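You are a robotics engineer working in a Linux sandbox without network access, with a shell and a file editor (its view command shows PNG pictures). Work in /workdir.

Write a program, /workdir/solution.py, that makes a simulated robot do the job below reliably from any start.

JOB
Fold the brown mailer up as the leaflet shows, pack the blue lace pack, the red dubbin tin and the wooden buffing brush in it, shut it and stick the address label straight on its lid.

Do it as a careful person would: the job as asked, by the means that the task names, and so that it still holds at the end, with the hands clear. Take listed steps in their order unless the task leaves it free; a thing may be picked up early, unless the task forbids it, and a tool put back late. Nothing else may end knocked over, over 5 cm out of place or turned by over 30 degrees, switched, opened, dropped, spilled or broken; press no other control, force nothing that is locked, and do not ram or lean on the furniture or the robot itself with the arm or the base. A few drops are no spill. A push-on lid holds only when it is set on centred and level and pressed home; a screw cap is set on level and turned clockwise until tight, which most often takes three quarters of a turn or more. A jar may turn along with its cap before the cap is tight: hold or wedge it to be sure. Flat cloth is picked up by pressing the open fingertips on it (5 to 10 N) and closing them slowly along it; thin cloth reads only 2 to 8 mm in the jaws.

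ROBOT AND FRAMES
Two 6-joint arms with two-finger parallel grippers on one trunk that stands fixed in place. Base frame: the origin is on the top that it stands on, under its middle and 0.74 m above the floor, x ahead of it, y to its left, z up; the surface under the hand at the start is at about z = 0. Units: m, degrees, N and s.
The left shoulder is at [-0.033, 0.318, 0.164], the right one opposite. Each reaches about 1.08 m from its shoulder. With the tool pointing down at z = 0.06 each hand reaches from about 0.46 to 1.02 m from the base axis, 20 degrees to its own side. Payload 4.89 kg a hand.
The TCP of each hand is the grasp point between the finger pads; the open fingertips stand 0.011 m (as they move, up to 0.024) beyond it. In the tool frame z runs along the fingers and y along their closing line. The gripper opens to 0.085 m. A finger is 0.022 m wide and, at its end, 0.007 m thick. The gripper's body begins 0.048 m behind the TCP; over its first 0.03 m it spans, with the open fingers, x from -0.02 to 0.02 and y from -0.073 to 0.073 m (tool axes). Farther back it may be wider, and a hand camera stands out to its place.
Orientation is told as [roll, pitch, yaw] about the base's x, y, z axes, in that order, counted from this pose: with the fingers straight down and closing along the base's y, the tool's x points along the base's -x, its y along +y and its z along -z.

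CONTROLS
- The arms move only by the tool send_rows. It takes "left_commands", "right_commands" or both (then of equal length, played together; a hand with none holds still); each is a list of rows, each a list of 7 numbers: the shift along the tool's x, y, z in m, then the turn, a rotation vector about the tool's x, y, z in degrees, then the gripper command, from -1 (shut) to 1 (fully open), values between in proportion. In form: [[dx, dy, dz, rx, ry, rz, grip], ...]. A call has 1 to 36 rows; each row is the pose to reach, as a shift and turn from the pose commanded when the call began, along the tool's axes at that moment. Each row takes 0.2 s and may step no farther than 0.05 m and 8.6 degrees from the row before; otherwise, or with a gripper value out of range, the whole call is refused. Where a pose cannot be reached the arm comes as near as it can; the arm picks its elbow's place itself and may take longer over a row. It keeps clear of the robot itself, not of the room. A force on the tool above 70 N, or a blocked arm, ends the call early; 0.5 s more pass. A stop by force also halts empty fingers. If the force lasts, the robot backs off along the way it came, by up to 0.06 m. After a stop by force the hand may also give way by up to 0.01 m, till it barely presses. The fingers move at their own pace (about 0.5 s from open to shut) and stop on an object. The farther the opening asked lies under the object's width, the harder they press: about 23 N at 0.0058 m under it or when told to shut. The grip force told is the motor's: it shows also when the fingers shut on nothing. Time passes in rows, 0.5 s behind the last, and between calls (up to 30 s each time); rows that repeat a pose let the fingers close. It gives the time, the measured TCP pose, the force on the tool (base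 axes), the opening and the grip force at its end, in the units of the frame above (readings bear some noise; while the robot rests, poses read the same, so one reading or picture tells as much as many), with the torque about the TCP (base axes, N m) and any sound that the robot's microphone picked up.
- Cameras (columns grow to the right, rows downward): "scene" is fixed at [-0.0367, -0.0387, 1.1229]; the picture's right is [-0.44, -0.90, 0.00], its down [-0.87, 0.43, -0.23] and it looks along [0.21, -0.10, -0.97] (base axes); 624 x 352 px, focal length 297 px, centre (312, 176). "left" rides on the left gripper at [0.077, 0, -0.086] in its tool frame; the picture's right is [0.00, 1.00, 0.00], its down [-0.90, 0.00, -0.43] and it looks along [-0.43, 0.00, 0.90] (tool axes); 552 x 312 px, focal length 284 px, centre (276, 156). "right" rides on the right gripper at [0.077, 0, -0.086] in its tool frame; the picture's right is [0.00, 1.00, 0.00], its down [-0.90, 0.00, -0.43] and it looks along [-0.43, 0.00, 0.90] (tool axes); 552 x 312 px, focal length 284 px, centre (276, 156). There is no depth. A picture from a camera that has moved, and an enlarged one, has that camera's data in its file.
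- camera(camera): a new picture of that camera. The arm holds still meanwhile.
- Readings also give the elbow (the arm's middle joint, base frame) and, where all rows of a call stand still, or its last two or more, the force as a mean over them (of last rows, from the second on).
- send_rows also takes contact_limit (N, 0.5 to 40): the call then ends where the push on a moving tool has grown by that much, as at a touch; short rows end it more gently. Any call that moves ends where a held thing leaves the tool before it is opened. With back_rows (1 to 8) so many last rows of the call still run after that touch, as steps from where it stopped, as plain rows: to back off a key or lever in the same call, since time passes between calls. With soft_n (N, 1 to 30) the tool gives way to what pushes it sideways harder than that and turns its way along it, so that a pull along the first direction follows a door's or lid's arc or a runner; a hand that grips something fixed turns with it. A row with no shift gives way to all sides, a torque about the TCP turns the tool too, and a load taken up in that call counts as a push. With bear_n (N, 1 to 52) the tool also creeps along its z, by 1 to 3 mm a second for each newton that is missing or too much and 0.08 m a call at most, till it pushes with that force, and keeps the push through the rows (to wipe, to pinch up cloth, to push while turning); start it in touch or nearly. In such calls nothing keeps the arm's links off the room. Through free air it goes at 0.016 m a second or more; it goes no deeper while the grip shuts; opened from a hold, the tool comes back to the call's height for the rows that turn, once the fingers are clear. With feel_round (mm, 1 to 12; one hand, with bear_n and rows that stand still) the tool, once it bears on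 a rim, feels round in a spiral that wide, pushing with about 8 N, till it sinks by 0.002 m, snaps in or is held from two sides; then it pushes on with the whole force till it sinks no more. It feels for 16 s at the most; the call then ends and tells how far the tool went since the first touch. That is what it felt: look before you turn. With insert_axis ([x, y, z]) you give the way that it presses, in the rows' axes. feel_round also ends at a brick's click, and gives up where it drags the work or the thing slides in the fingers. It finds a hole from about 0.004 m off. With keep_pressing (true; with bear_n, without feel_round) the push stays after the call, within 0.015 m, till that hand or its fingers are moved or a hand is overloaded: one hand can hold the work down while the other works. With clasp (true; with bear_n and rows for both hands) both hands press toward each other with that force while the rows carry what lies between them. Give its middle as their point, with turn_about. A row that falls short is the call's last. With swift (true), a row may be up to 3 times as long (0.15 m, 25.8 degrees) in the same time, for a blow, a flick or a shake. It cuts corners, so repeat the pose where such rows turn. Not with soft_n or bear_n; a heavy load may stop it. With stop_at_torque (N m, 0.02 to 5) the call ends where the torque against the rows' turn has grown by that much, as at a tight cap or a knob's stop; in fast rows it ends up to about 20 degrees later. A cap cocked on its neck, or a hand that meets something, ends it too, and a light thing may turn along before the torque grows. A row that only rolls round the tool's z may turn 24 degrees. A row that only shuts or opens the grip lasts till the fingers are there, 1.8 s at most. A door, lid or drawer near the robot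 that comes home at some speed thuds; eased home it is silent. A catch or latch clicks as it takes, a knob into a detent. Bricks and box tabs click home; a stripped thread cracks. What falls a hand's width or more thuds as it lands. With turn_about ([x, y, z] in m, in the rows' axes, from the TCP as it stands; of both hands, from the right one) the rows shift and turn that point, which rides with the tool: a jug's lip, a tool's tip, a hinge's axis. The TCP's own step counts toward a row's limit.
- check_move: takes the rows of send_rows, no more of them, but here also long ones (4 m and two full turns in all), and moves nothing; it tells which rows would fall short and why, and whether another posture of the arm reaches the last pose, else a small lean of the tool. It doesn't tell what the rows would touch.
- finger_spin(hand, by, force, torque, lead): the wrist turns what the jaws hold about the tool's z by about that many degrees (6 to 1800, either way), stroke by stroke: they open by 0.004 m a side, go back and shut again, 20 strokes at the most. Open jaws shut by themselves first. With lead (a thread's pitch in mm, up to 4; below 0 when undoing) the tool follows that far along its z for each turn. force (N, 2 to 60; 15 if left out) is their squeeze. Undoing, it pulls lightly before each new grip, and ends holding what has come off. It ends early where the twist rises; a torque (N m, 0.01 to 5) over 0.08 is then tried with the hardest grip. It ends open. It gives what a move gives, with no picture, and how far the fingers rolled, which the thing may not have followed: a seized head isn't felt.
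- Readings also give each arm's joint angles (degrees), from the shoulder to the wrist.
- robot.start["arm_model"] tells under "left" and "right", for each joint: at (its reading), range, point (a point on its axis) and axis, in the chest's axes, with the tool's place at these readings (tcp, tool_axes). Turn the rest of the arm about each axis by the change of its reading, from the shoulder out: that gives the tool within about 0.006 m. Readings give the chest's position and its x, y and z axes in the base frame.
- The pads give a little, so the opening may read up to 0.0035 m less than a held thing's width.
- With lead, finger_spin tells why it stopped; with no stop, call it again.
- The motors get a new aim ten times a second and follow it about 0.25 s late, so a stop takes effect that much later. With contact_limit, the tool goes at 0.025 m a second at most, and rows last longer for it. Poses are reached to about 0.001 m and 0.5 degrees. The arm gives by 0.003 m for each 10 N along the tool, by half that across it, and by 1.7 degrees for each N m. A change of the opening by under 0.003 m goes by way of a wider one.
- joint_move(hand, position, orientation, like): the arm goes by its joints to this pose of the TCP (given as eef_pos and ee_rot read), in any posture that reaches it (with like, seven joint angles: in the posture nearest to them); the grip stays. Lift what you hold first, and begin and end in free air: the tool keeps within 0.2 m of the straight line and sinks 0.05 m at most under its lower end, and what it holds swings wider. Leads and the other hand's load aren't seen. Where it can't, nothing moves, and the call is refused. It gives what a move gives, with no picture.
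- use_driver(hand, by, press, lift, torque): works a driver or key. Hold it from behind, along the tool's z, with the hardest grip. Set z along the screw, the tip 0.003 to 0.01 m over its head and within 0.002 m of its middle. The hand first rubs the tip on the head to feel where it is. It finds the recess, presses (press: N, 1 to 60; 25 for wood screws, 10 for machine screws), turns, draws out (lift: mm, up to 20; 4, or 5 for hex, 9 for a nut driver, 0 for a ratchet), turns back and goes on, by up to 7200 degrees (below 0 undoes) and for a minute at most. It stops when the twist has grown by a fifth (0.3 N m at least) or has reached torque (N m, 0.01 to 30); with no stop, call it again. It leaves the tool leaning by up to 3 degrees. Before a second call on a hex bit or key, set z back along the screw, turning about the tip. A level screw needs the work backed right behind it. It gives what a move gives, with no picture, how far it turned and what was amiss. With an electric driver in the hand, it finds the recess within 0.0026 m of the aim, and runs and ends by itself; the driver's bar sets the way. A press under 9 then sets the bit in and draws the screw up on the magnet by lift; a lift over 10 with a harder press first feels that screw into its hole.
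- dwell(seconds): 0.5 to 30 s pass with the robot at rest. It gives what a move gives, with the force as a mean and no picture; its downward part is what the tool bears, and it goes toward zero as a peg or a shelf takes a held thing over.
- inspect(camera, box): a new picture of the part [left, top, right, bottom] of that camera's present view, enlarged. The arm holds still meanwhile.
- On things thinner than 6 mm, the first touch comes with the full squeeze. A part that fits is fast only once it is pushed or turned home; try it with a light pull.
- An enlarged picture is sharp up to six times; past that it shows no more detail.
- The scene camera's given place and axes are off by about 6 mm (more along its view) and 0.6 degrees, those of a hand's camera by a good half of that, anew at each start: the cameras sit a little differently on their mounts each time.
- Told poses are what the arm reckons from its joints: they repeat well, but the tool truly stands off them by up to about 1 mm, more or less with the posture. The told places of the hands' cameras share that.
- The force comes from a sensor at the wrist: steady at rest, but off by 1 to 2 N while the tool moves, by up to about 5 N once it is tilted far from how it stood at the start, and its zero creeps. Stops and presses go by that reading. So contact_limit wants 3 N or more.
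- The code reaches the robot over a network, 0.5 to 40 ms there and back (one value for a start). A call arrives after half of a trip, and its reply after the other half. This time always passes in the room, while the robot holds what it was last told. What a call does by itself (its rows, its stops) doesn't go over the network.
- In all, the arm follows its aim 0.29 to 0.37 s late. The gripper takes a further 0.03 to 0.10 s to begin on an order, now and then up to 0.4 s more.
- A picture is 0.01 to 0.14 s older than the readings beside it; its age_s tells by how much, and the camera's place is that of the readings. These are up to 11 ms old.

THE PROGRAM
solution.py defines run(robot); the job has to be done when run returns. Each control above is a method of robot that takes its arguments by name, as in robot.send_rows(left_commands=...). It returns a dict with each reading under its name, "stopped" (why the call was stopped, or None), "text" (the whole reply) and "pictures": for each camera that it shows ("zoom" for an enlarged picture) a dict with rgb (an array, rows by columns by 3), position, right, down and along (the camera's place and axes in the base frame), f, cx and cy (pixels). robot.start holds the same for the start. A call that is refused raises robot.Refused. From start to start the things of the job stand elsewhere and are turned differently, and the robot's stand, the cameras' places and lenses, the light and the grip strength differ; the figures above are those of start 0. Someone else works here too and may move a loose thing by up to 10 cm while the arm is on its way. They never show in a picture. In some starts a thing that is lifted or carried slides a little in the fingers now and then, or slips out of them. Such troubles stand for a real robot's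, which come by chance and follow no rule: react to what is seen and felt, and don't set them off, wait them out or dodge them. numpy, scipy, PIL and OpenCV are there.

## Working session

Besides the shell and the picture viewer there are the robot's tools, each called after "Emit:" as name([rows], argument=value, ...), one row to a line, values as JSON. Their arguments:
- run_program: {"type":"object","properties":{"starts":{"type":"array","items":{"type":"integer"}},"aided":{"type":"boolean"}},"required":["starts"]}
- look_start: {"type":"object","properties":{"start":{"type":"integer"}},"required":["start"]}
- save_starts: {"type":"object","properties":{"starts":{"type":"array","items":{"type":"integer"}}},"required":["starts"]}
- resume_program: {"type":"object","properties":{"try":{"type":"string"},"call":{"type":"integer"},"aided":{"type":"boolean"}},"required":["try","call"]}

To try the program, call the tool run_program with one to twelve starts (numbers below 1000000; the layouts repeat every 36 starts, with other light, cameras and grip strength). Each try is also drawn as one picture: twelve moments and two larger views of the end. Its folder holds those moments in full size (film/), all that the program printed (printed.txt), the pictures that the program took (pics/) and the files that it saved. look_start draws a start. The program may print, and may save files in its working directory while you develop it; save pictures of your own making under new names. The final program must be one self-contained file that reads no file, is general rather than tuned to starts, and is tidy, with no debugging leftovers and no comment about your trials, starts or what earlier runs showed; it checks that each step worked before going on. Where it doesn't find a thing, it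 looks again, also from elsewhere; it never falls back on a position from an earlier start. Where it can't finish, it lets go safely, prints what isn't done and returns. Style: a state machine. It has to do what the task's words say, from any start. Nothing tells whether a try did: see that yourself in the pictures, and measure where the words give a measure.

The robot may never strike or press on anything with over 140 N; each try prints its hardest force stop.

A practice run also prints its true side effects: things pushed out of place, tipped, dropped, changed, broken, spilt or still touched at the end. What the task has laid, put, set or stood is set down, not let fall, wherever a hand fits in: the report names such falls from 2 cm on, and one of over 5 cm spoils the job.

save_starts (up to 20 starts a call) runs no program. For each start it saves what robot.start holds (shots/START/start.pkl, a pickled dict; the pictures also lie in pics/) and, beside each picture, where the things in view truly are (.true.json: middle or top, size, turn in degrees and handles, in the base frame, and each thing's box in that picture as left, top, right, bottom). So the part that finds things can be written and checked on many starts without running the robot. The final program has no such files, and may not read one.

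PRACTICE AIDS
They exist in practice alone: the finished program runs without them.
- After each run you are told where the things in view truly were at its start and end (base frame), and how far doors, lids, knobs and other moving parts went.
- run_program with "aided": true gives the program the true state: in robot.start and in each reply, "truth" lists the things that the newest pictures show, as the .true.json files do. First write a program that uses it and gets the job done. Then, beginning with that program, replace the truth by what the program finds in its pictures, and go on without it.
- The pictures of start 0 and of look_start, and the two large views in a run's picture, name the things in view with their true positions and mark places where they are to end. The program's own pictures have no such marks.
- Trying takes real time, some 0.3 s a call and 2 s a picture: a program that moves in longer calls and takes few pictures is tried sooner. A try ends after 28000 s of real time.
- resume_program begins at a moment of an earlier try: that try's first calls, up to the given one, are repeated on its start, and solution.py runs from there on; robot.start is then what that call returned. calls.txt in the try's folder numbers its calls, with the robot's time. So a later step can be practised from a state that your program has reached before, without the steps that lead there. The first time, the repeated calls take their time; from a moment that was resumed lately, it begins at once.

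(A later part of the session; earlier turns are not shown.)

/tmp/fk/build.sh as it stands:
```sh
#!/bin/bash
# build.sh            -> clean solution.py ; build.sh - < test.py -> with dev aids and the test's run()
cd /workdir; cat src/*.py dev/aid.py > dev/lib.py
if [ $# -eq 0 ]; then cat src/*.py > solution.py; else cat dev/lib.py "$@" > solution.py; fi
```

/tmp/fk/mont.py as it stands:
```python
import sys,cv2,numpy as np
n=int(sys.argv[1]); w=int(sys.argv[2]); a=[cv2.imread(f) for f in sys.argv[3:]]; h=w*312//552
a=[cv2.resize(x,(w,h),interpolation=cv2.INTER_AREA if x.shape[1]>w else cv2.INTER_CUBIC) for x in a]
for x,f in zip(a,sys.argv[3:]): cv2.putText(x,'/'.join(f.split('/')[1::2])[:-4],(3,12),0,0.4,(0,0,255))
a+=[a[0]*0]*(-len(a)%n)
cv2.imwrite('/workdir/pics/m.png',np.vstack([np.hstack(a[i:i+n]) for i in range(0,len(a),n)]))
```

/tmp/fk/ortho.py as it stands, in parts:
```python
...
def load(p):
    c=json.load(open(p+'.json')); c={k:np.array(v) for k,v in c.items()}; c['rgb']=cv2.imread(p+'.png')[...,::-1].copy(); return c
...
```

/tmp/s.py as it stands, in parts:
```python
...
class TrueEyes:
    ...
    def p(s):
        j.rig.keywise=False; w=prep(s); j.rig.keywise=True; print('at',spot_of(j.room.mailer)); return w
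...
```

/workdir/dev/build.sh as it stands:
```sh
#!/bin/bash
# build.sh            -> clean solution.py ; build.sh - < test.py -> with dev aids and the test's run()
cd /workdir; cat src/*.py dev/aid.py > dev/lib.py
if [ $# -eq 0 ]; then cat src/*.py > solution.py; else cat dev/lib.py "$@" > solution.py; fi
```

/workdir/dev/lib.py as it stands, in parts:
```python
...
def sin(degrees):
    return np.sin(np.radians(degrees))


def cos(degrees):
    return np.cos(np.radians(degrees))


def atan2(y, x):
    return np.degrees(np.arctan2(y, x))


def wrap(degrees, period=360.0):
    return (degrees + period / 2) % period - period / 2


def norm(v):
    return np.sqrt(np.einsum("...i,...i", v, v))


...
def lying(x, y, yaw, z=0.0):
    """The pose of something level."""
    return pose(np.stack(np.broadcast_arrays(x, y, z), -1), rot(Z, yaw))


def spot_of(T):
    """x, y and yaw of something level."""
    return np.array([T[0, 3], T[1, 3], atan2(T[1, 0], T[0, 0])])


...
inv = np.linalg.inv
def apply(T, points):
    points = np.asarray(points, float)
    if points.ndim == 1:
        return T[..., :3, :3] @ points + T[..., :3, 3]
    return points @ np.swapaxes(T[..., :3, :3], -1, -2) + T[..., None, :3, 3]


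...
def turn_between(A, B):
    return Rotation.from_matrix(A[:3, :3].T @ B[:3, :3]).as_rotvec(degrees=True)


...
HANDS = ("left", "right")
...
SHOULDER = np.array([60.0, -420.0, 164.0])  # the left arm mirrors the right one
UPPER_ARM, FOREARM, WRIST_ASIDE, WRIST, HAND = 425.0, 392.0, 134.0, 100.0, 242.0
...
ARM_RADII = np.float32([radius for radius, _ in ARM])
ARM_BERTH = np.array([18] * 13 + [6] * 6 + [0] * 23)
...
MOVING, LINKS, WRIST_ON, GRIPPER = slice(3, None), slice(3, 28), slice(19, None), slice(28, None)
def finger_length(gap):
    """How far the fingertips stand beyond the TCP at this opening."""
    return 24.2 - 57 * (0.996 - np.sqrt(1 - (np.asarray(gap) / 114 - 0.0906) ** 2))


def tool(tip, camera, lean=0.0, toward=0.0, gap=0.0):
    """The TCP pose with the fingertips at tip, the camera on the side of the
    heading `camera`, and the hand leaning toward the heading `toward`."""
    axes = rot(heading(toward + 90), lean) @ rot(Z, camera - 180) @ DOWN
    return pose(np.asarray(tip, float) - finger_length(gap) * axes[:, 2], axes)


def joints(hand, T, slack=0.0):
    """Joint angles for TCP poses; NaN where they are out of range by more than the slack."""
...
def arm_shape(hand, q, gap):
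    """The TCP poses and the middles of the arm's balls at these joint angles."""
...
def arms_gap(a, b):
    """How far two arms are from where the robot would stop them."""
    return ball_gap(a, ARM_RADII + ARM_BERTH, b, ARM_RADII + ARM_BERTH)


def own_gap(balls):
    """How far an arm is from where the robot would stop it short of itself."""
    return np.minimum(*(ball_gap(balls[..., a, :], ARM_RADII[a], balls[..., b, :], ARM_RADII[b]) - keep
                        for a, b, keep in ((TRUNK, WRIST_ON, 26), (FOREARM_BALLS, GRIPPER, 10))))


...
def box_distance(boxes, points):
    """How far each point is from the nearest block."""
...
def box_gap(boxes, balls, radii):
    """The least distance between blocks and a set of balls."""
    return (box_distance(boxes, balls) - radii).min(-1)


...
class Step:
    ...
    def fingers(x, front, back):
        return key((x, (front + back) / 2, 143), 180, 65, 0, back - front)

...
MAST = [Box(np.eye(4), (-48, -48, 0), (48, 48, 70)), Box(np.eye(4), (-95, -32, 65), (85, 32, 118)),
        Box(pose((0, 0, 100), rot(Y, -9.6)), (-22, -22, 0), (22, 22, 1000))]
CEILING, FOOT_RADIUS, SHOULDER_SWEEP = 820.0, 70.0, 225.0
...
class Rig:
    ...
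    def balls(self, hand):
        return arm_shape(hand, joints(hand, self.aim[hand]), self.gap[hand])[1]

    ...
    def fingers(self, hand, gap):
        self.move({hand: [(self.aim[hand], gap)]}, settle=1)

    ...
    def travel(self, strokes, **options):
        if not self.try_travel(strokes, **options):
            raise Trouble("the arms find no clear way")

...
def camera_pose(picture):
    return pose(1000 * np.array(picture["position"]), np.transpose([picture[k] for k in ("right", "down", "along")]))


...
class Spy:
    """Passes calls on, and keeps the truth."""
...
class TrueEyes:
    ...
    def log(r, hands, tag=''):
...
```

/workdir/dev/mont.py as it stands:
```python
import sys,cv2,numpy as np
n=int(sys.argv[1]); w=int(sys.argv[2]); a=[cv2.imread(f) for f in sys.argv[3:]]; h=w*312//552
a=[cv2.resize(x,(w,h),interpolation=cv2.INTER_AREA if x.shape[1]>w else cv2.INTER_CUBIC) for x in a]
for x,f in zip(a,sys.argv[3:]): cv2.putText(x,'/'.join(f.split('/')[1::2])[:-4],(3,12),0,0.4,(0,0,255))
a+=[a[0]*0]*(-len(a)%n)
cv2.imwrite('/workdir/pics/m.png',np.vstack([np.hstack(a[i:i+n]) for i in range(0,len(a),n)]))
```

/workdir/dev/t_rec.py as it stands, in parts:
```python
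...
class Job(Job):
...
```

Emit:
run_program(starts=[4], aided=true)

```text
start 4: the program ran to its end; ended at 17 s after 9 calls; force stops 0; side effects: none; picture: runs/073_start4/film.png
truly, at the start (base frame, m): brown mailer middle [0.084, -0.196, 0.002], turned -66.0 degrees; blue lace pack middle [0.255, -0.765, 0.018], turned -12.0 degrees; brown mailer inside top [0.087, -0.194, 0.003], turned -66.0 degrees; red dubbin tin middle [0.273, -0.677, 0.018], turned -16.0 degrees; wooden buffing brush middle [0.281, -0.587, 0.019], turned -5.0 degrees; address label middle [0.053, 0.153, 0.075], turned -108.0 degrees; mailer leaflet middle [0.516, -0.223, 0.133], turned -83.0 degrees; brown mailer tuck flap middle [0.344, -0.078, 0.002], turned to -0.0 degrees (shut 90.0, open 0.0); brown mailer lid middle [0.26, -0.116, 0.002], turned to -0.0 degrees (shut 90.0, open 0.0); brown mailer right lid wing middle [0.309, -0.227, 0.002], turned to 0.0 degrees (shut 90.0, open 0.0); brown mailer left lid wing middle [0.21, -0.006, 0.002], turned to 0.0 degrees (shut 90.0, open 0.0); brown mailer back wall middle [0.173, -0.156, 0.002], turned to -0.0 degrees (shut 90.0, open 0.0); goods board middle [0.268, -0.676, 0.005], turned -8.0 degrees; brown mailer right back ear middle [0.223, -0.271, 0.002], turned to 0.0 degrees (shut 90.0, open 0.0); brown mailer left back ear middle [0.119, -0.041, 0.002], turned to 0.0 degrees (shut 90.0, open 0.0)
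truly, at the end (base frame, m): brown mailer middle [0.084, -0.196, 0.002], turned -66.0 degrees; blue lace pack middle [0.255, -0.765, 0.018], turned -12.0 degrees; brown mailer inside top [0.087, -0.194, 0.003], turned -66.0 degrees; red dubbin tin middle [0.273, -0.677, 0.018], turned -16.0 degrees; address label middle [0.053, 0.153, 0.075], turned -108.0 degrees; label feeder middle [0.088, 0.142, 0.038], turned -108.0 degrees; silk rose leaflet middle [0.569, -0.22, 0.853], turned -90.0 degrees; brown mailer left lid wing middle [0.21, -0.006, 0.002], turned to 0.0 degrees (shut 90.0, open 0.0); brown mailer left back ear middle [0.119, -0.041, 0.002], turned to 0.0 degrees (shut 90.0, open 0.0); brown mailer tuck flap middle [0.344, -0.078, 0.002], turned to -0.0 degrees (shut 90.0, open 0.0); brown mailer lid middle [0.26, -0.116, 0.002], turned to -0.0 degrees (shut 90.0, open 0.0)
truly, parts that move: brown mailer tuck flap turns from 90 (shut) to 0 (open) degrees: -0 at the start, -0 to -0 on the way, -0 at the end; brown mailer lid turns from 90 (shut) to 0 (open) degrees: -0 at the start, -0 to -0 on the way, -0 at the end; brown mailer right lid wing turns from 90 (shut) to 0 (open) degrees: 0 at the start, 0 to 0 on the way, 0 at the end; brown mailer left lid wing turns from 90 (shut) to 0 (open) degrees: 0 at the start, 0 to 0 on the way, 0 at the end; brown mailer back wall turns from 90 (shut) to 0 (open) degrees: -0 at the start, -0 to -0 on the way, -0 at the end; brown mailer right back ear turns from 90 (shut) to 0 (open) degrees: 0 at the start, 0 to 0 on the way, 0 at the end; brown mailer left back ear turns from 90 (shut) to 0 (open) degrees: 0 at the start, 0 to 0 on the way, 0 at the end
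the arm stopped: row 10 (row 10: the arm would meet the robot's body; short by 0.022 m and 4.0 degrees)
left (380, 180, 560) 0 0
left (380, 180, 560) -40 0
the arm stopped: row 15 (row 15: the arm would meet the robot's body; short by 0.014 m and 4.0 degrees)
{'stopped': None, 'text': "right hand would fall short: row 1, 2, 3, 4, 5, 6, 7, 8, 9, 10, 11, 12, 13, 14, 15, 16, 17, 18, 19, 20, 21, 22, 23, 24, 25, 26, 27, 28, 29, 30, 31, 32, 33, 34, 35, 36 (row 1: the arm would meet the robot's body; short by 0.015 m and 4.0 degrees; another posture of the arm reaches the last pose)", 'right hand would fall short': "row 1, 2, 3, 4, 5, 6, 7, 8, 9, 10, 11, 12, 13, 14, 15, 16, 17, 18, 19, 20, 21, 22, 23, 24, 25, 26, 27, 28, 29, 30, 31, 32, 33, 34, 35, 36 (row 1: the arm would meet the robot's body; short by 0.015 m and 4.0 degrees; another posture of the arm reaches the last pose)"}
```

```bash
cd /workdir/dev && ls ../runs/073_start4/pics/*.png && python mont.py 2 800 $(ls ../runs/073_start4/pics/*.png | tail -2) ../runs/073_start4/film/11*.png ../runs/072_start4/film/11*.png; cat $(ls ../runs/073_start4/pics/*.true.json | tail -1) | head -c 1500
```

```text
../runs/073_start4/pics/000_left.png
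../runs/073_start4/pics/000_right.png
../runs/073_start4/pics/000_scene.png
../runs/073_start4/pics/005_left.png
../runs/073_start4/pics/007_left.pngls: cannot access '../runs/073_start4/pics/*.true.json': No such file or directory
```

View /workdir/pics/m.png

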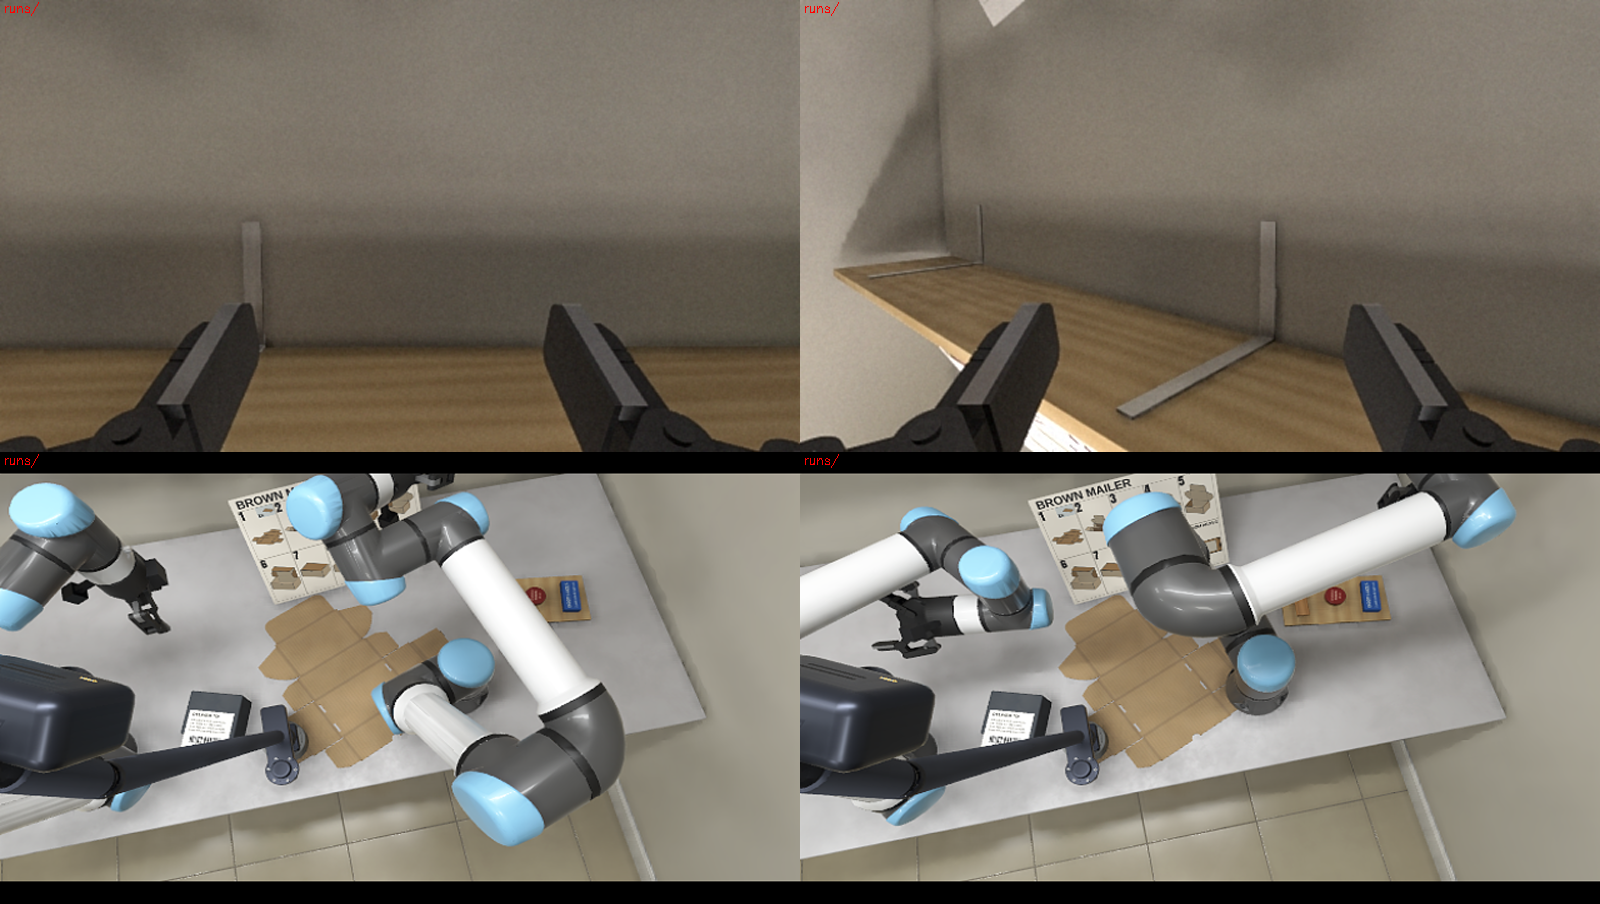

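```bash
cd /workdir/dev && python - <<'E'
import pickle
from lib import *
L=pickle.load(open('/workdir/runs/073_start4/log.pkl','rb'))
a,b=L[-2]['pic'],L[-1]['pic']
def ray(p,u,v):
    u,v=u*552/800,v*552/800
    E=camera_pose(p); d=E[:3,:3]@[(u-p['cx'])/p['f'],(v-p['cy'])/p['f'],1]; return E[:3,3],d
def hit(p,u,v,ax,c):
    o,d=ray(p,u,v); return o+d*(c-o[ax])/d[ax]
def tri(r1,r2):
    t=np.linalg.lstsq(np.c_[r1[1],-r2[1]],r2[0]-r1[0],rcond=None)[0]; return r1[0]+t[0]*r1[1],r2[0]+t[1]*r2[1]
print(tri(ray(a,251,222),ray(b,468,222)),tri(ray(a,255,348),ray(b,466,341)))
for z in (690,695,700):
  print(z,[hit(b,u-800,v,2,z).round() for u,v in ((835,270),(975,258),(1100,450),(1125,412),(1266,341),(870,276),(982,263),(1599,425))],hit(a,790,348,2,z).round())
E
```

```text
(array([693.3,  22. , 563.2]), array([693.2,  22.1, 564.8])) (array([695.1,  20.4, 704.1]), array([694.3,  20.8, 706.3]))
690 [array([ 440., -837.,  690.]), array([ 682., -769.,  690.]), array([429.,  59., 690.]), array([468.,  36., 690.]), array([657.,  43., 690.]), array([ 470., -709.,  690.]), array([ 664., -686.,  690.]), array([667., 302., 690.])] [652. 576. 690.]
695 [array([ 444., -871.,  695.]), array([ 694., -800.,  695.]), array([434.,  52., 695.]), array([474.,  29., 695.]), array([668.,  36., 695.]), array([ 476., -738.,  695.]), array([ 676., -715.,  695.]), array([678., 303., 695.])] [664. 588. 695.]
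700 [array([ 449., -905.,  700.]), array([ 706., -832.,  700.]), array([438.,  46., 700.]), array([479.,  22., 700.]), array([680.,  29., 700.]), array([ 482., -768.,  700.]), array([ 687., -744.,  700.]), array([690., 304., 700.])] [676. 600. 700.]
```

```bash
cd /workdir
dev/build.sh dev/t_layouts.py dev/t_rec.py - <<'E'
def run(robot):
    j=Job(Spy(robot)); rig=j.rig; room=j.room
    rng=np.random.default_rng(int(abs(robot.start['right_eef_pos'][1])*1e4)); out=[]
    def probe(qs,gap):
        A=rig.aim['right']; Ts=arm_shape('right',qs,gap)[0]
        rows=[[float(v) for v in (*(inv(A)@T)[:3,3]/1000,*turn_between(A,T),2*gap/85-1)] for T in Ts]
        try: r=robot.check_move(right_commands=rows)
        except robot.Refused as e: return None,str(e)
        t=r.get('right hand would fall short')
        return (int(re.search(r'\d+',t)[0])-1,t[t.index('('):]) if t else (None,'')
    def sample(n,near):
        q0=joints('right',rig.aim['right'],8); ob=rig.balls('left'); ql=joints('left',rig.aim['left'],8)
        for i in range(n):
            for _ in range(300):
                q=rng.uniform((-90,-55,30,-50,20,-170),(140,70,160,198,160,170)); line=np.linspace(q0,q,31)[1:]
                b=arm_shape('right',line,85)[1]
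                if b[:,3:,2].min()<0: continue
                g=dict(own=own_gap(b),mast=box_gap(MAST,b[:,MOVING],ARM_RADII[MOVING]),other=arms_gap(b,ob))
                first={k:np.argmax(np.append(v<(-15 if k==near else 25),True)) for k,v in g.items()}
                if near=='none':
                    if min(v.min() for v in g.values())>0 and g['other'].min()>40: break
                elif first[near]<min(v for k,v in first.items() if k!=near): break
            k,why=probe(line,85)
            if k is None or k==0: out.append((near,None,line,ql,why)); continue
            fine=np.vstack([line[:k][::-2][::-1],np.linspace(line[k-1],line[k],13)[1:]])
            k2,why=probe(fine,85)
            if k2: out.append((near,fine[k2],fine[:k2],ql,why))
        pickle.dump(out,open('cal.pkl','wb'))
    room.walls[1,0]=430 if room.walls[1,0]<1000 else 900
    rig.travel({'left':[(arm_shape('left',np.array([-80,-20,108,88,90,0.]),85)[0],85)],'right':[(arm_shape('right',np.array([0,-20,108,88,90,0.]),85)[0],85)]})
    sample(70,'own'); sample(50,'mast'); sample(100,'none')
    for tip,cam,lean,tw in (((300,100,160),0,0,0),((300,50,200),90,45,90),((280,120,160),200,25,20)):
        try: rig.travel({'left':[(tool(tip,cam,lean,tw),85)]},alone=True)
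        except Trouble as e: print(e); continue
        sample(35,'other')
E
python -c "import solution"
```

```text
(no output)
```

Emit:
run_program(starts=[9,28], aided=true)

```text
start 9: the program ran to its end; ended at 30 s after 565 calls; force stops 0; side effects: none; picture: runs/074_start9/film.png
truly, at the start (base frame, m): brown mailer middle [0.118, 0.269, 0.002], turned -2.0 degrees; blue lace pack middle [0.144, 0.687, 0.018], turned -61.0 degrees; brown mailer inside top [0.118, 0.273, 0.003], turned -2.0 degrees; red dubbin tin middle [0.223, 0.731, 0.018], turned -65.0 degrees; wooden buffing brush middle [0.296, 0.784, 0.019], turned -54.0 degrees; address label middle [0.167, -0.042, 0.075], turned 96.0 degrees; goods board middle [0.22, 0.736, 0.005], turned -57.0 degrees; brown mailer right front ear middle [0.24, 0.169, 0.002], turned to -0.0 degrees (shut 90.0, open 0.0); brown mailer right inner wall middle [0.342, 0.261, 0.002], turned to 0.0 degrees (shut 90.0, open 0.0); brown mailer right wall top middle [0.301, 0.262, 0.002], turned to 0.0 degrees (shut 90.0, open 0.0); label feeder middle [0.13, -0.046, 0.038], turned 96.0 degrees; brown mailer right outer wall middle [0.259, 0.264, 0.002], turned to -0.0 degrees (shut 90.0, open 0.0)
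truly, at the end (base frame, m): brown mailer middle [0.118, 0.269, 0.002], turned -2.0 degrees; blue lace pack middle [0.144, 0.687, 0.018], turned -61.0 degrees; brown mailer inside top [0.118, 0.273, 0.003], turned -2.0 degrees; red dubbin tin middle [0.223, 0.731, 0.018], turned -65.0 degrees; wooden buffing brush middle [0.296, 0.784, 0.019], turned -54.0 degrees; address label middle [0.167, -0.042, 0.075], turned 96.0 degrees; brown mailer right front ear middle [0.24, 0.169, 0.002], turned to -0.0 degrees (shut 90.0, open 0.0); brown mailer right wall top middle [0.301, 0.262, 0.002], turned to 0.0 degrees (shut 90.0, open 0.0); brown mailer right outer wall middle [0.259, 0.264, 0.002], turned to -0.0 degrees (shut 90.0, open 0.0); brown mailer right inner wall middle [0.342, 0.261, 0.002], turned to 0.0 degrees (shut 90.0, open 0.0); brown mailer front wall middle [0.114, 0.172, 0.002], turned to 0.0 degrees (shut 90.0, open 0.0); label feeder middle [0.13, -0.046, 0.038], turned 96.0 degrees; brown mailer right back ear middle [0.248, 0.361, 0.002], turned to 0.0 degrees (shut 90.0, open 0.0); brown mailer back wall middle [0.121, 0.367, 0.002], turned to -0.0 degrees (shut 90.0, open 0.0); brown mailer left front ear middle [-0.012, 0.178, 0.002], turned to -0.0 degrees (shut 90.0, open 0.0); brown mailer right lid wing middle [0.246, 0.458, 0.002], turned to 0.0 degrees (shut 90.0, open 0.0)
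truly, parts that move: brown mailer right front ear turns from 90 (shut) to 0 (open) degrees: -0 at the start, -0 to -0 on the way, -0 at the end; brown mailer right inner wall turns from 90 (shut) to 0 (open) degrees: 0 at the start, 0 to 0 on the way, 0 at the end; brown mailer right wall top turns from 90 (shut) to 0 (open) degrees: 0 at the start, 0 to 0 on the way, 0 at the end; brown mailer right outer wall turns from 90 (shut) to 0 (open) degrees: -0 at the start, -0 to -0 on the way, -0 at the end; brown mailer tuck flap turns from 90 (shut) to 0 (open) degrees: -0 at the start, -0 to -0 on the way, -0 at the end; brown mailer right lid wing turns from 90 (shut) to 0 (open) degrees: 0 at the start, 0 to 0 on the way, 0 at the end; brown mailer lid turns from 90 (shut) to 0 (open) degrees: -0 at the start, -0 to -0 on the way, -0 at the end; brown mailer front wall turns from 90 (shut) to 0 (open) degrees: 0 at the start, 0 to 0 on the way, 0 at the end

start 28: the program crashed; ended at 1 s after 1 calls; force stops 0; side effects: none; picture: runs/074_start28/film.png
truly, at the start (base frame, m): brown mailer middle [0.264, -0.175, 0.002], turned 120.0 degrees; brown mailer inside top [0.261, -0.177, 0.003], turned 120.0 degrees; red dubbin tin middle [0.208, -0.655, 0.018], turned -83.0 degrees; wooden buffing brush middle [0.294, -0.627, 0.019], turned -72.0 degrees; address label middle [0.105, 0.16, 0.075], turned -76.0 degrees; mailer leaflet middle [0.561, -0.169, 0.133], turned -89.0 degrees; goods board middle [0.207, -0.651, 0.005], turned -75.0 degrees; brown mailer front wall middle [0.348, -0.126, 0.002], turned to 0.0 degrees (shut 90.0, open 0.0); brown mailer left front ear middle [0.411, -0.236, 0.002], turned to -0.0 degrees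 (shut 90.0, open 0.0); brown mailer right front ear middle [0.284, -0.018, 0.002], turned to -0.0 degrees (shut 90.0, open 0.0)
truly, at the end (base frame, m): brown mailer middle [0.264, -0.175, 0.002], turned 120.0 degrees; brown mailer inside top [0.261, -0.177, 0.003], turned 120.0 degrees; red dubbin tin middle [0.208, -0.655, 0.018], turned -83.0 degrees; wooden buffing brush middle [0.294, -0.627, 0.019], turned -72.0 degrees; address label middle [0.105, 0.16, 0.075], turned -76.0 degrees; goods board middle [0.207, -0.651, 0.005], turned -75.0 degrees; mailer leaflet middle [0.561, -0.169, 0.133], turned -89.0 degrees; silk rose leaflet middle [0.619, -0.17, 0.853], turned -90.0 degrees
truly, parts that move: brown mailer front wall turns from 90 (shut) to 0 (open) degrees: 0 at the start, 0 to 0 on the way, 0 at the end; brown mailer left front ear turns from 90 (shut) to 0 (open) degrees: -0 at the start, -0 to -0 on the way, -0 at the end; brown mailer right front ear turns from 90 (shut) to 0 (open) degrees: -0 at the start, -0 to -0 on the way, -0 at the end
Traceback (most recent call last):
  File "solution.py", line 1814, in run
    rig.travel({'left':[(arm_shape('left',np.array([-80,-20,108,88,90,0.]),85)[0],85)],'right':[(arm_shape('right',np.array([0,-20,108,88,90,0.]),85)[0],85)]})
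    ~~~~~~~~~~^^^^^^^^^^^^^^^^^^^^^^^^^^^^^^^^^^^^^^^^^^^^^^^^^^^^^^^^^^^^^^^^^^^^^^^^^^^^^^^^^^^^^^^^^^^^^^^^^^^^^^^^^^^^^^^^^^^^^^^^^^^^^^^^^^^^^^^^^^^^^^^^^
  File "solution.py", line 1243, in travel
    if not self.try_travel(strokes, **options):
           ~~~~~~~~~~~~~~~^^^^^^^^^^^^^^^^^^^^
  File "solution.py", line 1262, in try_travel
    self.follow(hand, route, gap)
    ~~~~~~~~~~~^^^^^^^^^^^^^^^^^^
  File "solution.py", line 1230, in follow
    self.move({hand: [(poses[k], gap) for k in kept[1:] + [-1]]}, 240)
    ~~~~~~~~~^^^^^^^^^^^^^^^^^^^^^^^^^^^^^^^^^^^^^^^^^^^^^^^^^^^^^^^^^
  File "solution.py", line 1192, in move
    return self.send({hand: keys[1:] + keys[-1:] * settle for hand, keys in rows.items()}, **options)
           ~~~~~~~~~^^^^^^^^^^^^^^^^^^^^^^^^^^^^^^^^^^^^^^^^^^^^^^^^^^^^^^^^^^^^^^^^^^^^^^^^^^^^^^^^^
  File "solution.py", line 1162, in send
    raise Trouble(f"the arm stopped: {stopped}")
<run_path>.Trouble: the arm stopped: stopped in row 4 (left hand): the arm was blocked (hand on something outside); the commanded pose is now the measured one
```

```bash
cd /workdir/dev && cat > cal2.py <<'E'
import pickle,collections
from lib import *
D=pickle.load(open('/workdir/runs/074_start9/cal.pkl','rb'))
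print(collections.Counter((d[0],re.sub(r'[\d.]+','',d[4])[7:50].split(';')[0]) for d in D))
for near in ('own','mast','none','other'):
    out=[]
    for n,q,line,ql,why in D:
        if n!=near or q is None or 'meet' not in why: continue
        b=arm_shape('right',q,85)[1]; ob=arm_shape('left',ql,85)[1]
        if 'other' in why:
            G=norm(b[:,None]-ob)-ARM_RADII[:,None]-ARM_RADII; i,k=np.unravel_index((G-ARM_BERTH-ARM_BERTH[:,None]).argmin(),G.shape); out.append((arms_gap(b,ob),'O%d-%d'%(i,k)))
        else:
            m=(box_distance(MAST,b)-ARM_RADII); m[:3]=999
            if m.min()<own_gap(b): out.append((m.min(),'M%d z%.0f'%(m.argmin(),b[m.argmin(),2])))
            else:
                G=norm(b[:,None]-b)-ARM_RADII[:,None]-ARM_RADII; G1=G[:10,19:]; i,k=np.unravel_index(G1.argmin(),G1.shape)
                out.append((own_gap(b),'S%d-%d q%s'%(i,k+19,q[2:].round().astype(int)) if own_gap(b)>0 else 'S%d-%d'%(i,k+19)))
    print(near,'; '.join('%.0f %s'%o for o in sorted(out)[::-1]))
E
python cal2.py
```

```text
Counter({('other', 'the arm would meet the other arm'): 99, ('none', ''): 77, ('own', "the arm would meet the robot's body"): 53, ('mast', "the arm would meet the robot's body"): 42, ('own', ''): 10, ('none', "the arm would meet the robot's body"): 8, ('none', 'joint  at its end ( is at the shoulder)'): 8, ('own', "the arm can't take that pose from this post"): 5, ('none', "the arm can't take that pose from this post"): 5, ('mast', ''): 4, ('mast', 'joint  at its end ( is at the shoulder)'): 2, ('other', "the arm would meet the robot's body"): 2})
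own 543 O7-10; 487 O24-12; 474 O24-10; 463 O24-12; 402 O10-10; 251 O24-10; 12 S1-41 q[136  80  77  36]; 11 S3-41 q[133  64  71  77]; 1 S4-37 q[132  64  85 -79]; 0 S4-37 q[130  53  80  33]; -2 S2-37; -2 S4-37; -2 S4-37; -3 S4-41; -3 S4-37; -3 S2-37; -3 S4-41; -4 S5-41; -5 S4-37; -5 S2-41; -6 S5-41; -6 S2-37; -6 S4-37; -6 S5-37; -7 S2-41; -8 S4-31; -8 S3-31; -8 S3-41; -8 S4-37; -9 S9-31; -9 S3-37; -10 S8-37; -10 S4-41; -10 S7-35; -10 S8-31; -10 S8-31; -11 S3-41; -11 S6-34; -12 S1-37; -13 S9-37; -13 S2-39; -13 S9-35; -14 S3-37; -15 S9-39; -16 S2-39; -16 S4-35; -16 S1-37; -17 S9-37; -31 S6-37; -41 S9-37; -43 S9-35; -44 S7-33; -48 S8-34
mast 80 O33-12; -7 M31 z730; -8 M37 z129; -9 M41 z154; -12 M37 z648; -12 M37 z256; -13 M34 z345; -14 M36 z370; -14 M36 z306; -15 M36 z388; -15 M31 z427; -16 M33 z339; -16 M35 z205; -17 M24 z286; -18 M33 z239; -18 M31 z712; -20 M38 z534; -20 M24 z316; -20 M27 z223; -20 M31 z396; -20 M31 z352; -21 M26 z141; -21 M34 z527; -21 M35 z534; -22 M35 z397; -22 M27 z233; -23 M26 z212; -24 M26 z211; -24 M26 z221; -26 M24 z273; -28 M22 z395; -28 M22 z371; -29 M22 z389; -29 M26 z406; -29 M22 z389; -32 M22 z373; -34 M29 z481; -35 M27 z568; -38 M29 z624; -41 M23 z508; -42 M24 z740; -42 M24 z632
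none 126 S9-22 q[  40  112   32 -106]; 117 S9-22 q[ 97 146  28 -88]; 112 S9-22 q[  60  174   33 -130]; 108 S7-22 q[ 124  178   32 -107]; 81 S9-22 q[101  65  26 -95]; 64 S9-22 q[96 50 23 95]; 28 M22 z827; 25 S2-35 q[132  27  33  78]
other 65 O38-4; 15 O22-24; 12 O37-11; 10 O34-10; 9 O20-24; 7 O37-4; 6 O38-22; 6 O25-38; 3 O31-24; 3 O27-24; 2 O34-24; 2 O22-39; 2 O37-24; 2 O33-24; 1 O37-9; 1 O24-30; 1 O34-27; 1 O24-23; 0 O24-41; 0 O22-24; -0 O37-23; -1 O23-41; -1 O31-4; -1 O41-25; -1 O37-27; -2 O27-24; -2 O41-25; -2 O31-24; -2 O33-28; -2 O26-24; -3 O35-24; -3 O25-31; -3 O24-24; -3 O41-24; -3 O35-23; -3 O41-26; -3 O27-24; -3 O35-24; -3 O35-25; -3 O24-25; -4 O24-26; -4 O24-35; -4 O22-9; -4 O27-22; -4 O35-26; -4 O35-26; -4 O35-27; -4 O35-14; -4 M34 z218; -5 O22-25; -5 O35-27; -5 O40-25; -5 O31-24; -5 O23-24; -5 O24-24; -5 O26-24; -6 O35-24; -6 O22-26; -6 O41-15; -6 O27-31; -6 O24-24; -6 O35-24; -6 O35-25; -6 O33-31; -7 O24-22; -7 O27-25; -7 O37-8; -7 O40-33; -7 O37-27; -8 O27-33; -8 O27-24; -8 O24-39; -8 O22-25; -8 O26-24; -8 O24-24; -8 O31-25; -8 O23-26; -8 O33-25; -9 O27-33; -10 O33-27; -10 O37-32; -10 O37-27; -11 O36-33; -11 O26-33; -13 O35-28; -13 O27-33; -15 O39-28; -15 O35-27; -17 O28-32; -18 O36-38; -19 O35-29; -19 O30-29; -22 O27-31; -25 O31-33; -26 O34-33; -30 O37-27; -30 O31-27; -31 O27-33; -32 O33-39; -36 O28-31; -53 O30-30
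```

```bash
cd /workdir/dev && cat >> cal2.py <<'E'
print()
def G(q):
    b=arm_shape('right',q,85)[1]; g=norm(b[...,13:22,None,:]-b[...,None,28:,:])-ARM_RADII[13:22,None]-ARM_RADII[28:]; return g
for n,q,line,ql,why in D:
    if q is not None and (n=='none' or 'meet' not in why or ('other arm' in why and n!='other')):
        g=G(q); i,k=np.unravel_index(g.argmin(),g.shape); w=arm_shape('right',q,85)[0]; w=w[:3,3]-HAND*w[:3,2]-SHOULDER
        print(n,q.round(),'out %.0f'%(w[0]*cos(q[0])+w[1]*sin(q[0])),i+13,k+28,'%.0f'%g.min(),why[8:75])
ok=np.vstack([d[2] for d in D if d[1] is not None or not d[4]])
s=ok[(ok[:,4]<38)|(ok[:,4]>148)]
print(sorted(set((int(a//3*3),int(b//15*15)) for a,b in s[:,4:])))
E
python cal2.py | tail -n +7
```

```text
own [ 95. -42. 124.  17.  49. -58.] out 146 18 31 15  the arm can't take that pose from this posture; short by 0.001 m a
own [ 49.   3. 126.   9.  70. -98.] out 275 16 35 27  the arm can't take that pose from this posture; short by 0.001 m a
own [-50.  19. 137.  18. 132.  40.] out 224 21 28 90  the arm can't take that pose from this posture; short by 0.001 m a
own [ 69.  21. 120.  -0.  44. -11.] out 324 17 31 -31  the arm can't take that pose from this posture; short by 0.001 m a
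own [116. -52.  94.   1.  47. -47.] out 6 18 31 -12  the arm can't take that pose from this posture; short by 0.002 m a
mast [  58.  -27.  107.  125.  138. -102.] out 267 21 28 92  joint 6 at its end (1 is at the shoulder); short by 0.002 m and 52
mast [  56.  -19.  114.  118.  111. -120.] out 347 21 28 81  joint 6 at its end (1 is at the shoulder); short by 0.002 m and 57
none [  40.   38.  124.  178.   32. -107.] out 478 19 34 32  the arm would meet the robot's body; short by 0.003 m and 1.0 degr
none [-81.  38. 101.  65.  26. -95.] out 546 19 34 25  the arm would meet the robot's body; short by 0.004 m and 1.0 degr
none [  0.  11. 114. -41. 110.  71.] out 307 16 33 77  the arm can't take that pose from this posture; short by 0.001 m a
none [ 84.   8.  42.  92.  77. -32.] out 440 21 28 61  the arm would meet the robot's body; short by 0.005 m and 1.0 degr
none [  3. -35.  67. 165. 134. -93.] out -96 21 28 91  joint 3 at its end (1 is at the shoulder); short by 0.004 m and 32
none [-42.  28.  97. 146.  28. -88.] out 613 20 28 30  the arm would meet the robot's body; short by 0.003 m and 0.0 degr
none [-39.  25. 105.  68.  62. 158.] out 524 21 28 53  joint 6 at its end (1 is at the shoulder); short by 0.002 m and 36
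none [ -61.   15.   40.  112.   32. -106.] out 486 20 28 33  the arm would meet the robot's body; short by 0.004 m and 1.0 degr
none [-70.  -0.  96.  50.  23.  95.] out 457 19 38 24  the arm would meet the robot's body; short by 0.005 m and 1.0 degr
none [ -5.  26.  55.  -7. 142. 125.] out 578 21 28 94  joint 3 at its end (1 is at the shoulder); short by 0.003 m and 31
none [  29.   26.   49.  170.   79. -164.] out 560 21 28 63  joint 3 at its end (1 is at the shoulder); short by 0.002 m and 31
none [-32.  -9.  36. 138.  66. 114.] out 79 21 28 55  the arm can't take that pose from this posture; short by 0.003 m a
none [110. -41. 105.  18.  85. -68.] out 146 17 31 55  the arm can't take that pose from this posture; short by 0.003 m a
none [-41. -36. 103. -12. 138.  99.] out 128 21 28 93  the arm can't take that pose from this posture; short by 0.001 m a
none [ -21.   43.   60.  174.   33. -130.] out 706 19 34 28  the arm would meet the robot's body; short by 0.004 m and 1.0 degr
none [-40. -20.  58.  66.  67. 135.] out 190 21 28 56  joint 6 at its end (1 is at the shoulder); short by 0.001 m and 40
none [-13.  -3. 132.  27.  33.  78.] out 261 18 38 23  the arm would meet the robot's body; short by 0.003 m and 1.0 degr
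none [-69. -46. 111. -24. 102. 100.] out 52 16 33 56  the arm can't take that pose from this posture; short by 0.002 m a
none [-62.  13.  79.  52. 123. 106.] out 565 21 28 87  joint 6 at its end (1 is at the shoulder); short by 0.001 m and 68
none [ 99. -46.  72. 168. 143.  30.] out -213 21 28 94  joint 3 at its end (1 is at the shoulder); short by 0.005 m and 29
none [-67.  -3.  56.  34.  71. 116.] out 382 21 28 58  joint 6 at its end (1 is at the shoulder); short by 0.002 m and 78
[(21, 15), (21, 90), (24, -105), (24, 15), (24, 90), (27, -105), (27, -90), (27, -45), (27, 15), (27, 75), (27, 90), (30, -135), (30, -120), (30, -105), (30, -90), (30, -75), (30, 15), (30, 75), (33, -135), (33, -90), (33, -75), (33, -45), (33, -30), (33, 0), (33, 15), (33, 75), (36, -105), (36, -90), (36, -75), (36, -30), (36, 0), (36, 75), (36, 105), (36, 150), (147, -105), (147, 30), (147, 75), (147, 105), (150, -105), (150, 30), (150, 75), (150, 120), (150, 150), (150, 165), (153, -120), (153, 30), (153, 75), (153, 120), (156, 75)]
```

```bash
cd /workdir/dev && cat > drags.py <<'E'
import pickle,glob,sys
from lib import *
def tp(e):
    t=e['true']['brown mailer']; return lying(t['centre'][0]*1000,t['centre'][1]*1000,t['yaw'])
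for f in sorted(glob.glob('/workdir/runs/%s*/log.pkl'%sys.argv[1])):
    L=pickle.load(open(f,'rb')); a=None
    for i,e in enumerate(L):
        if 'drag/check' in e['tag']: a=e
        elif a is not None and 'plan/find' in e['tag'] and (i+1==len(L) or L[i+1]['tag'] not in(e['tag'],'over')) or (a is not None and e['tag']=='over'):
            h=max(HANDS,key=lambda h:np.abs(a['at'][h]-e['at'][h]).max())
            def loc(M,e):
                T=inv(M)@e['at'][h]; tip=apply(T,(0,0,finger_length(e['gap'][h]))); return np.array([tip[0],tip[1],atan2(T[1,0],T[0,0])])
            M0,M1=tp(a),tp(e); s=loc(M0,a); d=loc(M1,e)-s; d[2]=wrap(d[2]); m=loc(M0,e)-s; m[2]=wrap(m[2])
            if abs(s[1]+68)>3 and 'lid' not in e['folds']: print(f.split('/')[3][9:],h[0],len(e['folds']),'grip',s.round().astype(int),'move',m.round().astype(int),'slip',d.round().astype(int),'from',spot_of(M0).round().astype(int))
            a=None
E
python drags.py 071
```

```text
1 r 0 grip [-222  -33   90] move [ -8 -66  12] slip [-3 -8  3] from [246 246  89]
10 r 0 grip [-223  -33   90] move [ 330  246 -155] slip [ 98 183 -91] from [ 130 -205 -122]
10 r 0 grip [-223  -35   90] move [120 188 -96] slip [ 35  42 -62] from [ 146 -247  174]
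10 r 0 grip [-222  -33   90] move [ 11  45 -60] slip [ 29  12 -41] from [  93 -283  140]
10 r 0 grip [-222  -33   90] move [ 29  -8 -36] slip [ 25  -2 -31] from [ 129 -273  121]
10 r 0 grip [-222  -33   90] move [ 34  21 -36] slip [ 17   6 -28] from [ 145 -255  116]
10 r 0 grip [-222  -34   90] move [ 13 -13 -24] slip [  4  -6 -18] from [ 149 -233  108]
10 r 0 grip [-222  -33   90] move [  8  10 -24] slip [  3   4 -14] from [ 174 -213  102]
10 r 2 grip [223 -33  90] move [107 -55 -12] slip [19  1 -4] from [ 328 -161   95]
10 l 2 grip [222 -33  90] move [309 -54 -12] slip [ 68 -19 -11] from [347 -66  88]
10 l 4 grip [221 -32  90] move [-325   92  180] slip [-389  -76 -173] from [405 255  87]
10 l 4 grip [-221  -32   90] move [ 202 -287   72] slip [ 116 -235   56] from [262 337  80]
10 l 4 grip [-222  -32   90] move [ 243 -273   84] slip [ 107 -208   55] from [296 339  96]
10 l 4 grip [-222  -32   90] move [  5 -92  24] slip [ -1 -13   8] from [335 348 125]
10 l 4 grip [-221  -33   90] move [ 11 -45  12] slip [ 3 -3  2] from [360 347 141]
10 l 4 grip [-222  -32   90] move [ 12 -46  12] slip [ 4 -6  3] from [364 350 151]
2 r 0 grip [-87  98   0] move [-70 -50   0] slip [-7  2 -6] from [262 283  99]
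20 r 0 grip [-88  98   0] move [-132  -80   12] slip [-5  1  0] from [259 375 101]
23 l 0 grip [-108   98 -180] move [183 -16 168] slip [ 71 -40  67] from [  70 -220  -87]
23 r 0 grip [ 88  98 180] move [-36 149  60] slip [-12  21  33] from [ 206 -338   14]
23 r 0 grip [-107  -95 -180] move [118 -56  35] slip [ 11 -15   8] from [ 217 -225   41]
23 r 2 grip [222 -52 -90] move [119 -14   0] slip [15 -3 -2] from [ 308 -226   87]
23 r 2 grip [-222  -33   90] move [ 38  67 -12] slip [13 13 -2] from [ 333 -125   90]
23 r 2 grip [-222  -33   90] move [39  7  0] slip [17  3  0] from [ 316 -100   80]
27 r 0 grip [-89 -95   0] move [ 11  28 -60] slip [ 16  11 -35] from [ 266 -340  131]
27 r 0 grip [-222  -33   90] move [ 70  81 -36] slip [ 29  19 -22] from [ 267 -308  106]
27 r 0 grip [-222  -34   90] move [ 24  33 -24] slip [ 14   5 -16] from [ 242 -275   92]
27 r 0 grip [-222  -33   90] move [ 25 -11 -12] slip [14 -5 -9] from [ 243 -263   84]
28 l 2 grip [223 -33  90] move [ 138 -137  -36] slip [ 48 -40 -25] from [ 324 -137   99]
28 r 2 grip [-221  -33   90] move [ 78 239 -36] slip [ 0 52 -5] from [353 -22  88]
5 r 0 grip [-107  -95  180] move [-91 -34 -48] slip [-21 -11 -21] from [215 369  71]
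5 r 0 grip [-108  -95 -180] move [-14  10 -24] slip [-3  0 -5] from [291 304  44]
9 r 0 grip [-108  -94  180] move [135  46 -60] slip [ 48  31 -49] from [118 269  -2]
9 r 0 grip [-107  -95  180] move [ 69  13 -48] slip [ 21  17 -38] from [216 268 -13]
9 r 0 grip [-108   98  180] move [128 -21 -36] slip [ 16   4 -10] from [271 235 -23]
```

```bash
cd /workdir && for r in 069 070; do ls -d runs/${r}*; sed -n '/^def run/,$p' runs/${r}*/solution.py; cat runs/${r}*/printed.txt; done
```

```text
runs/069_start4
def run(robot):
    spy = Spy(robot); j = Job(spy); rig=j.rig; room=j.room; h='right'; TrueEyes.find_mailer(j.eyes)
    def rel(): return spot_of(inv(true_pose('brown mailer'))@rig.at(h))
    def down(x,y,cam,gap,f,lean):
        s=min((s.changed(room.mailer) for s in presses(x,y,cam,gap=gap,lean=lean,toward=cam+180)),key=lambda s:np.nan_to_num(abs(joints(h,s.keys()[0][0])[5]),nan=999))
        rig.travel({h:s.keys()}); rig.move({h:s.legs['come']},80); rig.press(h,s.legs['on'][0],f); print('down',x,y,gap,f,lean)
    def up():
        rig.nudge(h,50*Z,150); TrueEyes.find_mailer(j.eyes); print()
    def go(deg,a,b,n):
        T=rig.aim[h]; r=rel(); p=apply(T,(0,0,finger_length(rig.gap[h]))); d=rot(Z,spot_of(T)[2])@(a,b,0)
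        rig.move({h:[(shifted(hinge(p,Z,deg*k/n)@T,d*k/n),rig.gap[h]) for k in range(1,n+1)]},200); print(' %s%s N%.0f'%((deg,a,b,n),(rel()-r).round().astype(int),rig.force(h)[2]),end='')
    for x,y,cam,gap,f,lean in ((-98,98,0,68,14,0),(-98,98,0,68,30,0),(-98,98,0,68,14,20),(-128,140,0,85,14,0),(-98,98,0,68,6,0)):
        try:
            down(x,y,cam,gap,f,lean)
            for m in ((-25,0,0,14),(25,0,0,14),(0,0,30,8),(0,0,-30,8)): go(*m)
        except Trouble as e: print(e)
        up()
down -98 98 68 14 0
 (-25, 0, 0, 14)[  2   1 -11] N14 (25, 0, 0, 14)[1 0 8] N13 (0, 0, 30, 8)[ 0 16  2] N16 (0, 0, -30, 8)[ -1 -13   0] N12
down -98 98 68 30 0
 (-25, 0, 0, 14)[ 0  0 -9] N24 (25, 0, 0, 14)[1 1 6] N22 (0, 0, 30, 8)[ 0 12  1] N26 (0, 0, -30, 8)[  1 -10  -1] N19
down -98 98 68 14 20
 (-25, 0, 0, 14)[ 1  0 -5] N13 (25, 0, 0, 14)[-2 -1  4] N9 (0, 0, 30, 8)[-1  0  1] N9 (0, 0, -30, 8)[ 0 -1  0] N9
down -128 140 85 14 0
 (-25, 0, 0, 14)[ -2   0 -11] N10 (25, 0, 0, 14)[ 1  0 15] N7 (0, 0, 30, 8)[-2  5  2] N12 (0, 0, -30, 8)[ 2 -6 -1] N10
down -98 98 68 6 0
 (-25, 0, 0, 14)[ -1   0 -14] N10 (25, 0, 0, 14)[ 1  0 12] N10 (0, 0, 30, 8)[ 0 12  1] N7 (0, 0, -30, 8)[  0 -13  -1] N5
runs/070_start20
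def run(robot):
    spy = Spy(robot); j = Job(spy); rig=j.rig; room=j.room; h='right'; TrueEyes.find_mailer(j.eyes)
    def rel(): return spot_of(inv(true_pose('brown mailer'))@rig.at(h))
    def down(x,y,cam,gap,f,lean):
        s=min((s.changed(room.mailer) for t in (0,180) for s in presses(x,y,cam,gap=gap,lean=lean,toward=cam+t)),key=lambda s:rate_fetch(room,h,s,())+np.nan_to_num(abs(joints(h,s.keys()[0][0])[5]),nan=999))
        rig.travel({h:s.keys()}); rig.move({h:s.legs['come']},80); rig.press(h,s.legs['on'][0],f); print('down',x,y,gap,f,lean)
    def up():
        rig.nudge(h,50*Z,150); TrueEyes.find_mailer(j.eyes); print()
    def go(deg,a,b,n):
        T=rig.aim[h]; r=rel(); p=apply(true_pose('brown mailer'),(0,60,0)); d=rot(Z,spot_of(T)[2])@(a,b,0)
        rig.move({h:[(shifted(hinge(p,Z,deg*k/n)@T,d*k/n),rig.gap[h]) for k in range(1,n+1)]},200); print(' %s%s N%.0f'%((deg,a,b,n),(rel()-r).round().astype(int),rig.force(h)[2]),end='')
    for x,y,cam,gap,f,lean in ((-98,98,0,68,18,25),(-98,98,0,85,18,25),(-105,-90,0,68,18,15),(-222,-44,90,60,18,25),(-140,-48,90,68,18,25)):
        try:
            down(x,y,cam,gap,f,lean)
            for m in ((30,0,0,10),(-30,0,0,5),(0,30,0,3),(0,-30,0,3),(0,0,-30,2),(0,0,30,2)): go(*m)
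        except Trouble as e: print(e)
        up()
down -98 98 68 18 25
 (30, 0, 0, 10)[-1 -1  1] N18 (-30, 0, 0, 5)[  1   1 357] N14 (0, 30, 0, 3)[0 0 0] N15 (0, -30, 0, 3)[ 1 -1  0] N16 (0, 0, -30, 2)[0 2 0] N14 (0, 0, 30, 2)[0 0 0] N15
down -98 98 85 18 25
 (30, 0, 0, 10)[  -4   -6 -352] N13 (-30, 0, 0, 5)[  8  15 347] N13 (0, 30, 0, 3)[-3 -2  1] N13 (0, -30, 0, 3)[ 2 -1 -1] N13 (0, 0, -30, 2)[0 4 1] N12 (0, 0, 30, 2)[-2 -6  1] N14
down -105 -90 68 18 15
 (30, 0, 0, 10)[ 12 -11  11] N12 (-30, 0, 0, 5)[-20  26 347] N8 (0, 30, 0, 3)[  -6   -2 -357] N7 (0, -30, 0, 3)[  4   2 358] N8 (0, 0, -30, 2)[ 0 12  1] N11 (0, 0, 30, 2)[  0 -13   0] N13
down -222 -44 60 18 25
the arm stopped: row 7 (row 7: joint 3 at its end (1 is at the shoulder); short by 0.008 m and 2.0 degrees)
Traceback (most recent call last):
  File "solution.py", line 1740, in run
    up()
    ~~^^
  File "solution.py", line 1731, in up
    rig.nudge(h,50*Z,150); TrueEyes.find_mailer(j.eyes); print()
    ~~~~~~~~~^^^^^^^^^^^^
  File "solution.py", line 1148, in nudge
    return self.move({hand: [(shifted(self.aim[hand], shift), self.gap[hand])]}, speed, **options)
           ~~~~~~~~~^^^^^^^^^^^^^^^^^^^^^^^^^^^^^^^^^^^^^^^^^^^^^^^^^^^^^^^^^^^^^^^^^^^^^^^^^^^^^^
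  File "solution.py", line 1145, in move
    return self.send({hand: keys[1:] + keys[-1:] * settle for hand, keys in rows.items()}, **options)
           ~~~~~~~~~^^^^^^^^^^^^^^^^^^^^^^^^^^^^^^^^^^^^^^^^^^^^^^^^^^^^^^^^^^^^^^^^^^^^^^^^^^^^^^^^^
  File "solution.py", line 1115, in send
    raise Trouble(f"the arm stopped: {stopped}")
<run_path>.Trouble: the arm stopped: row 2 (row 2: joint 3 at its end (1 is at the shoulder); short by 0.026 m and 0.0 degrees)
```

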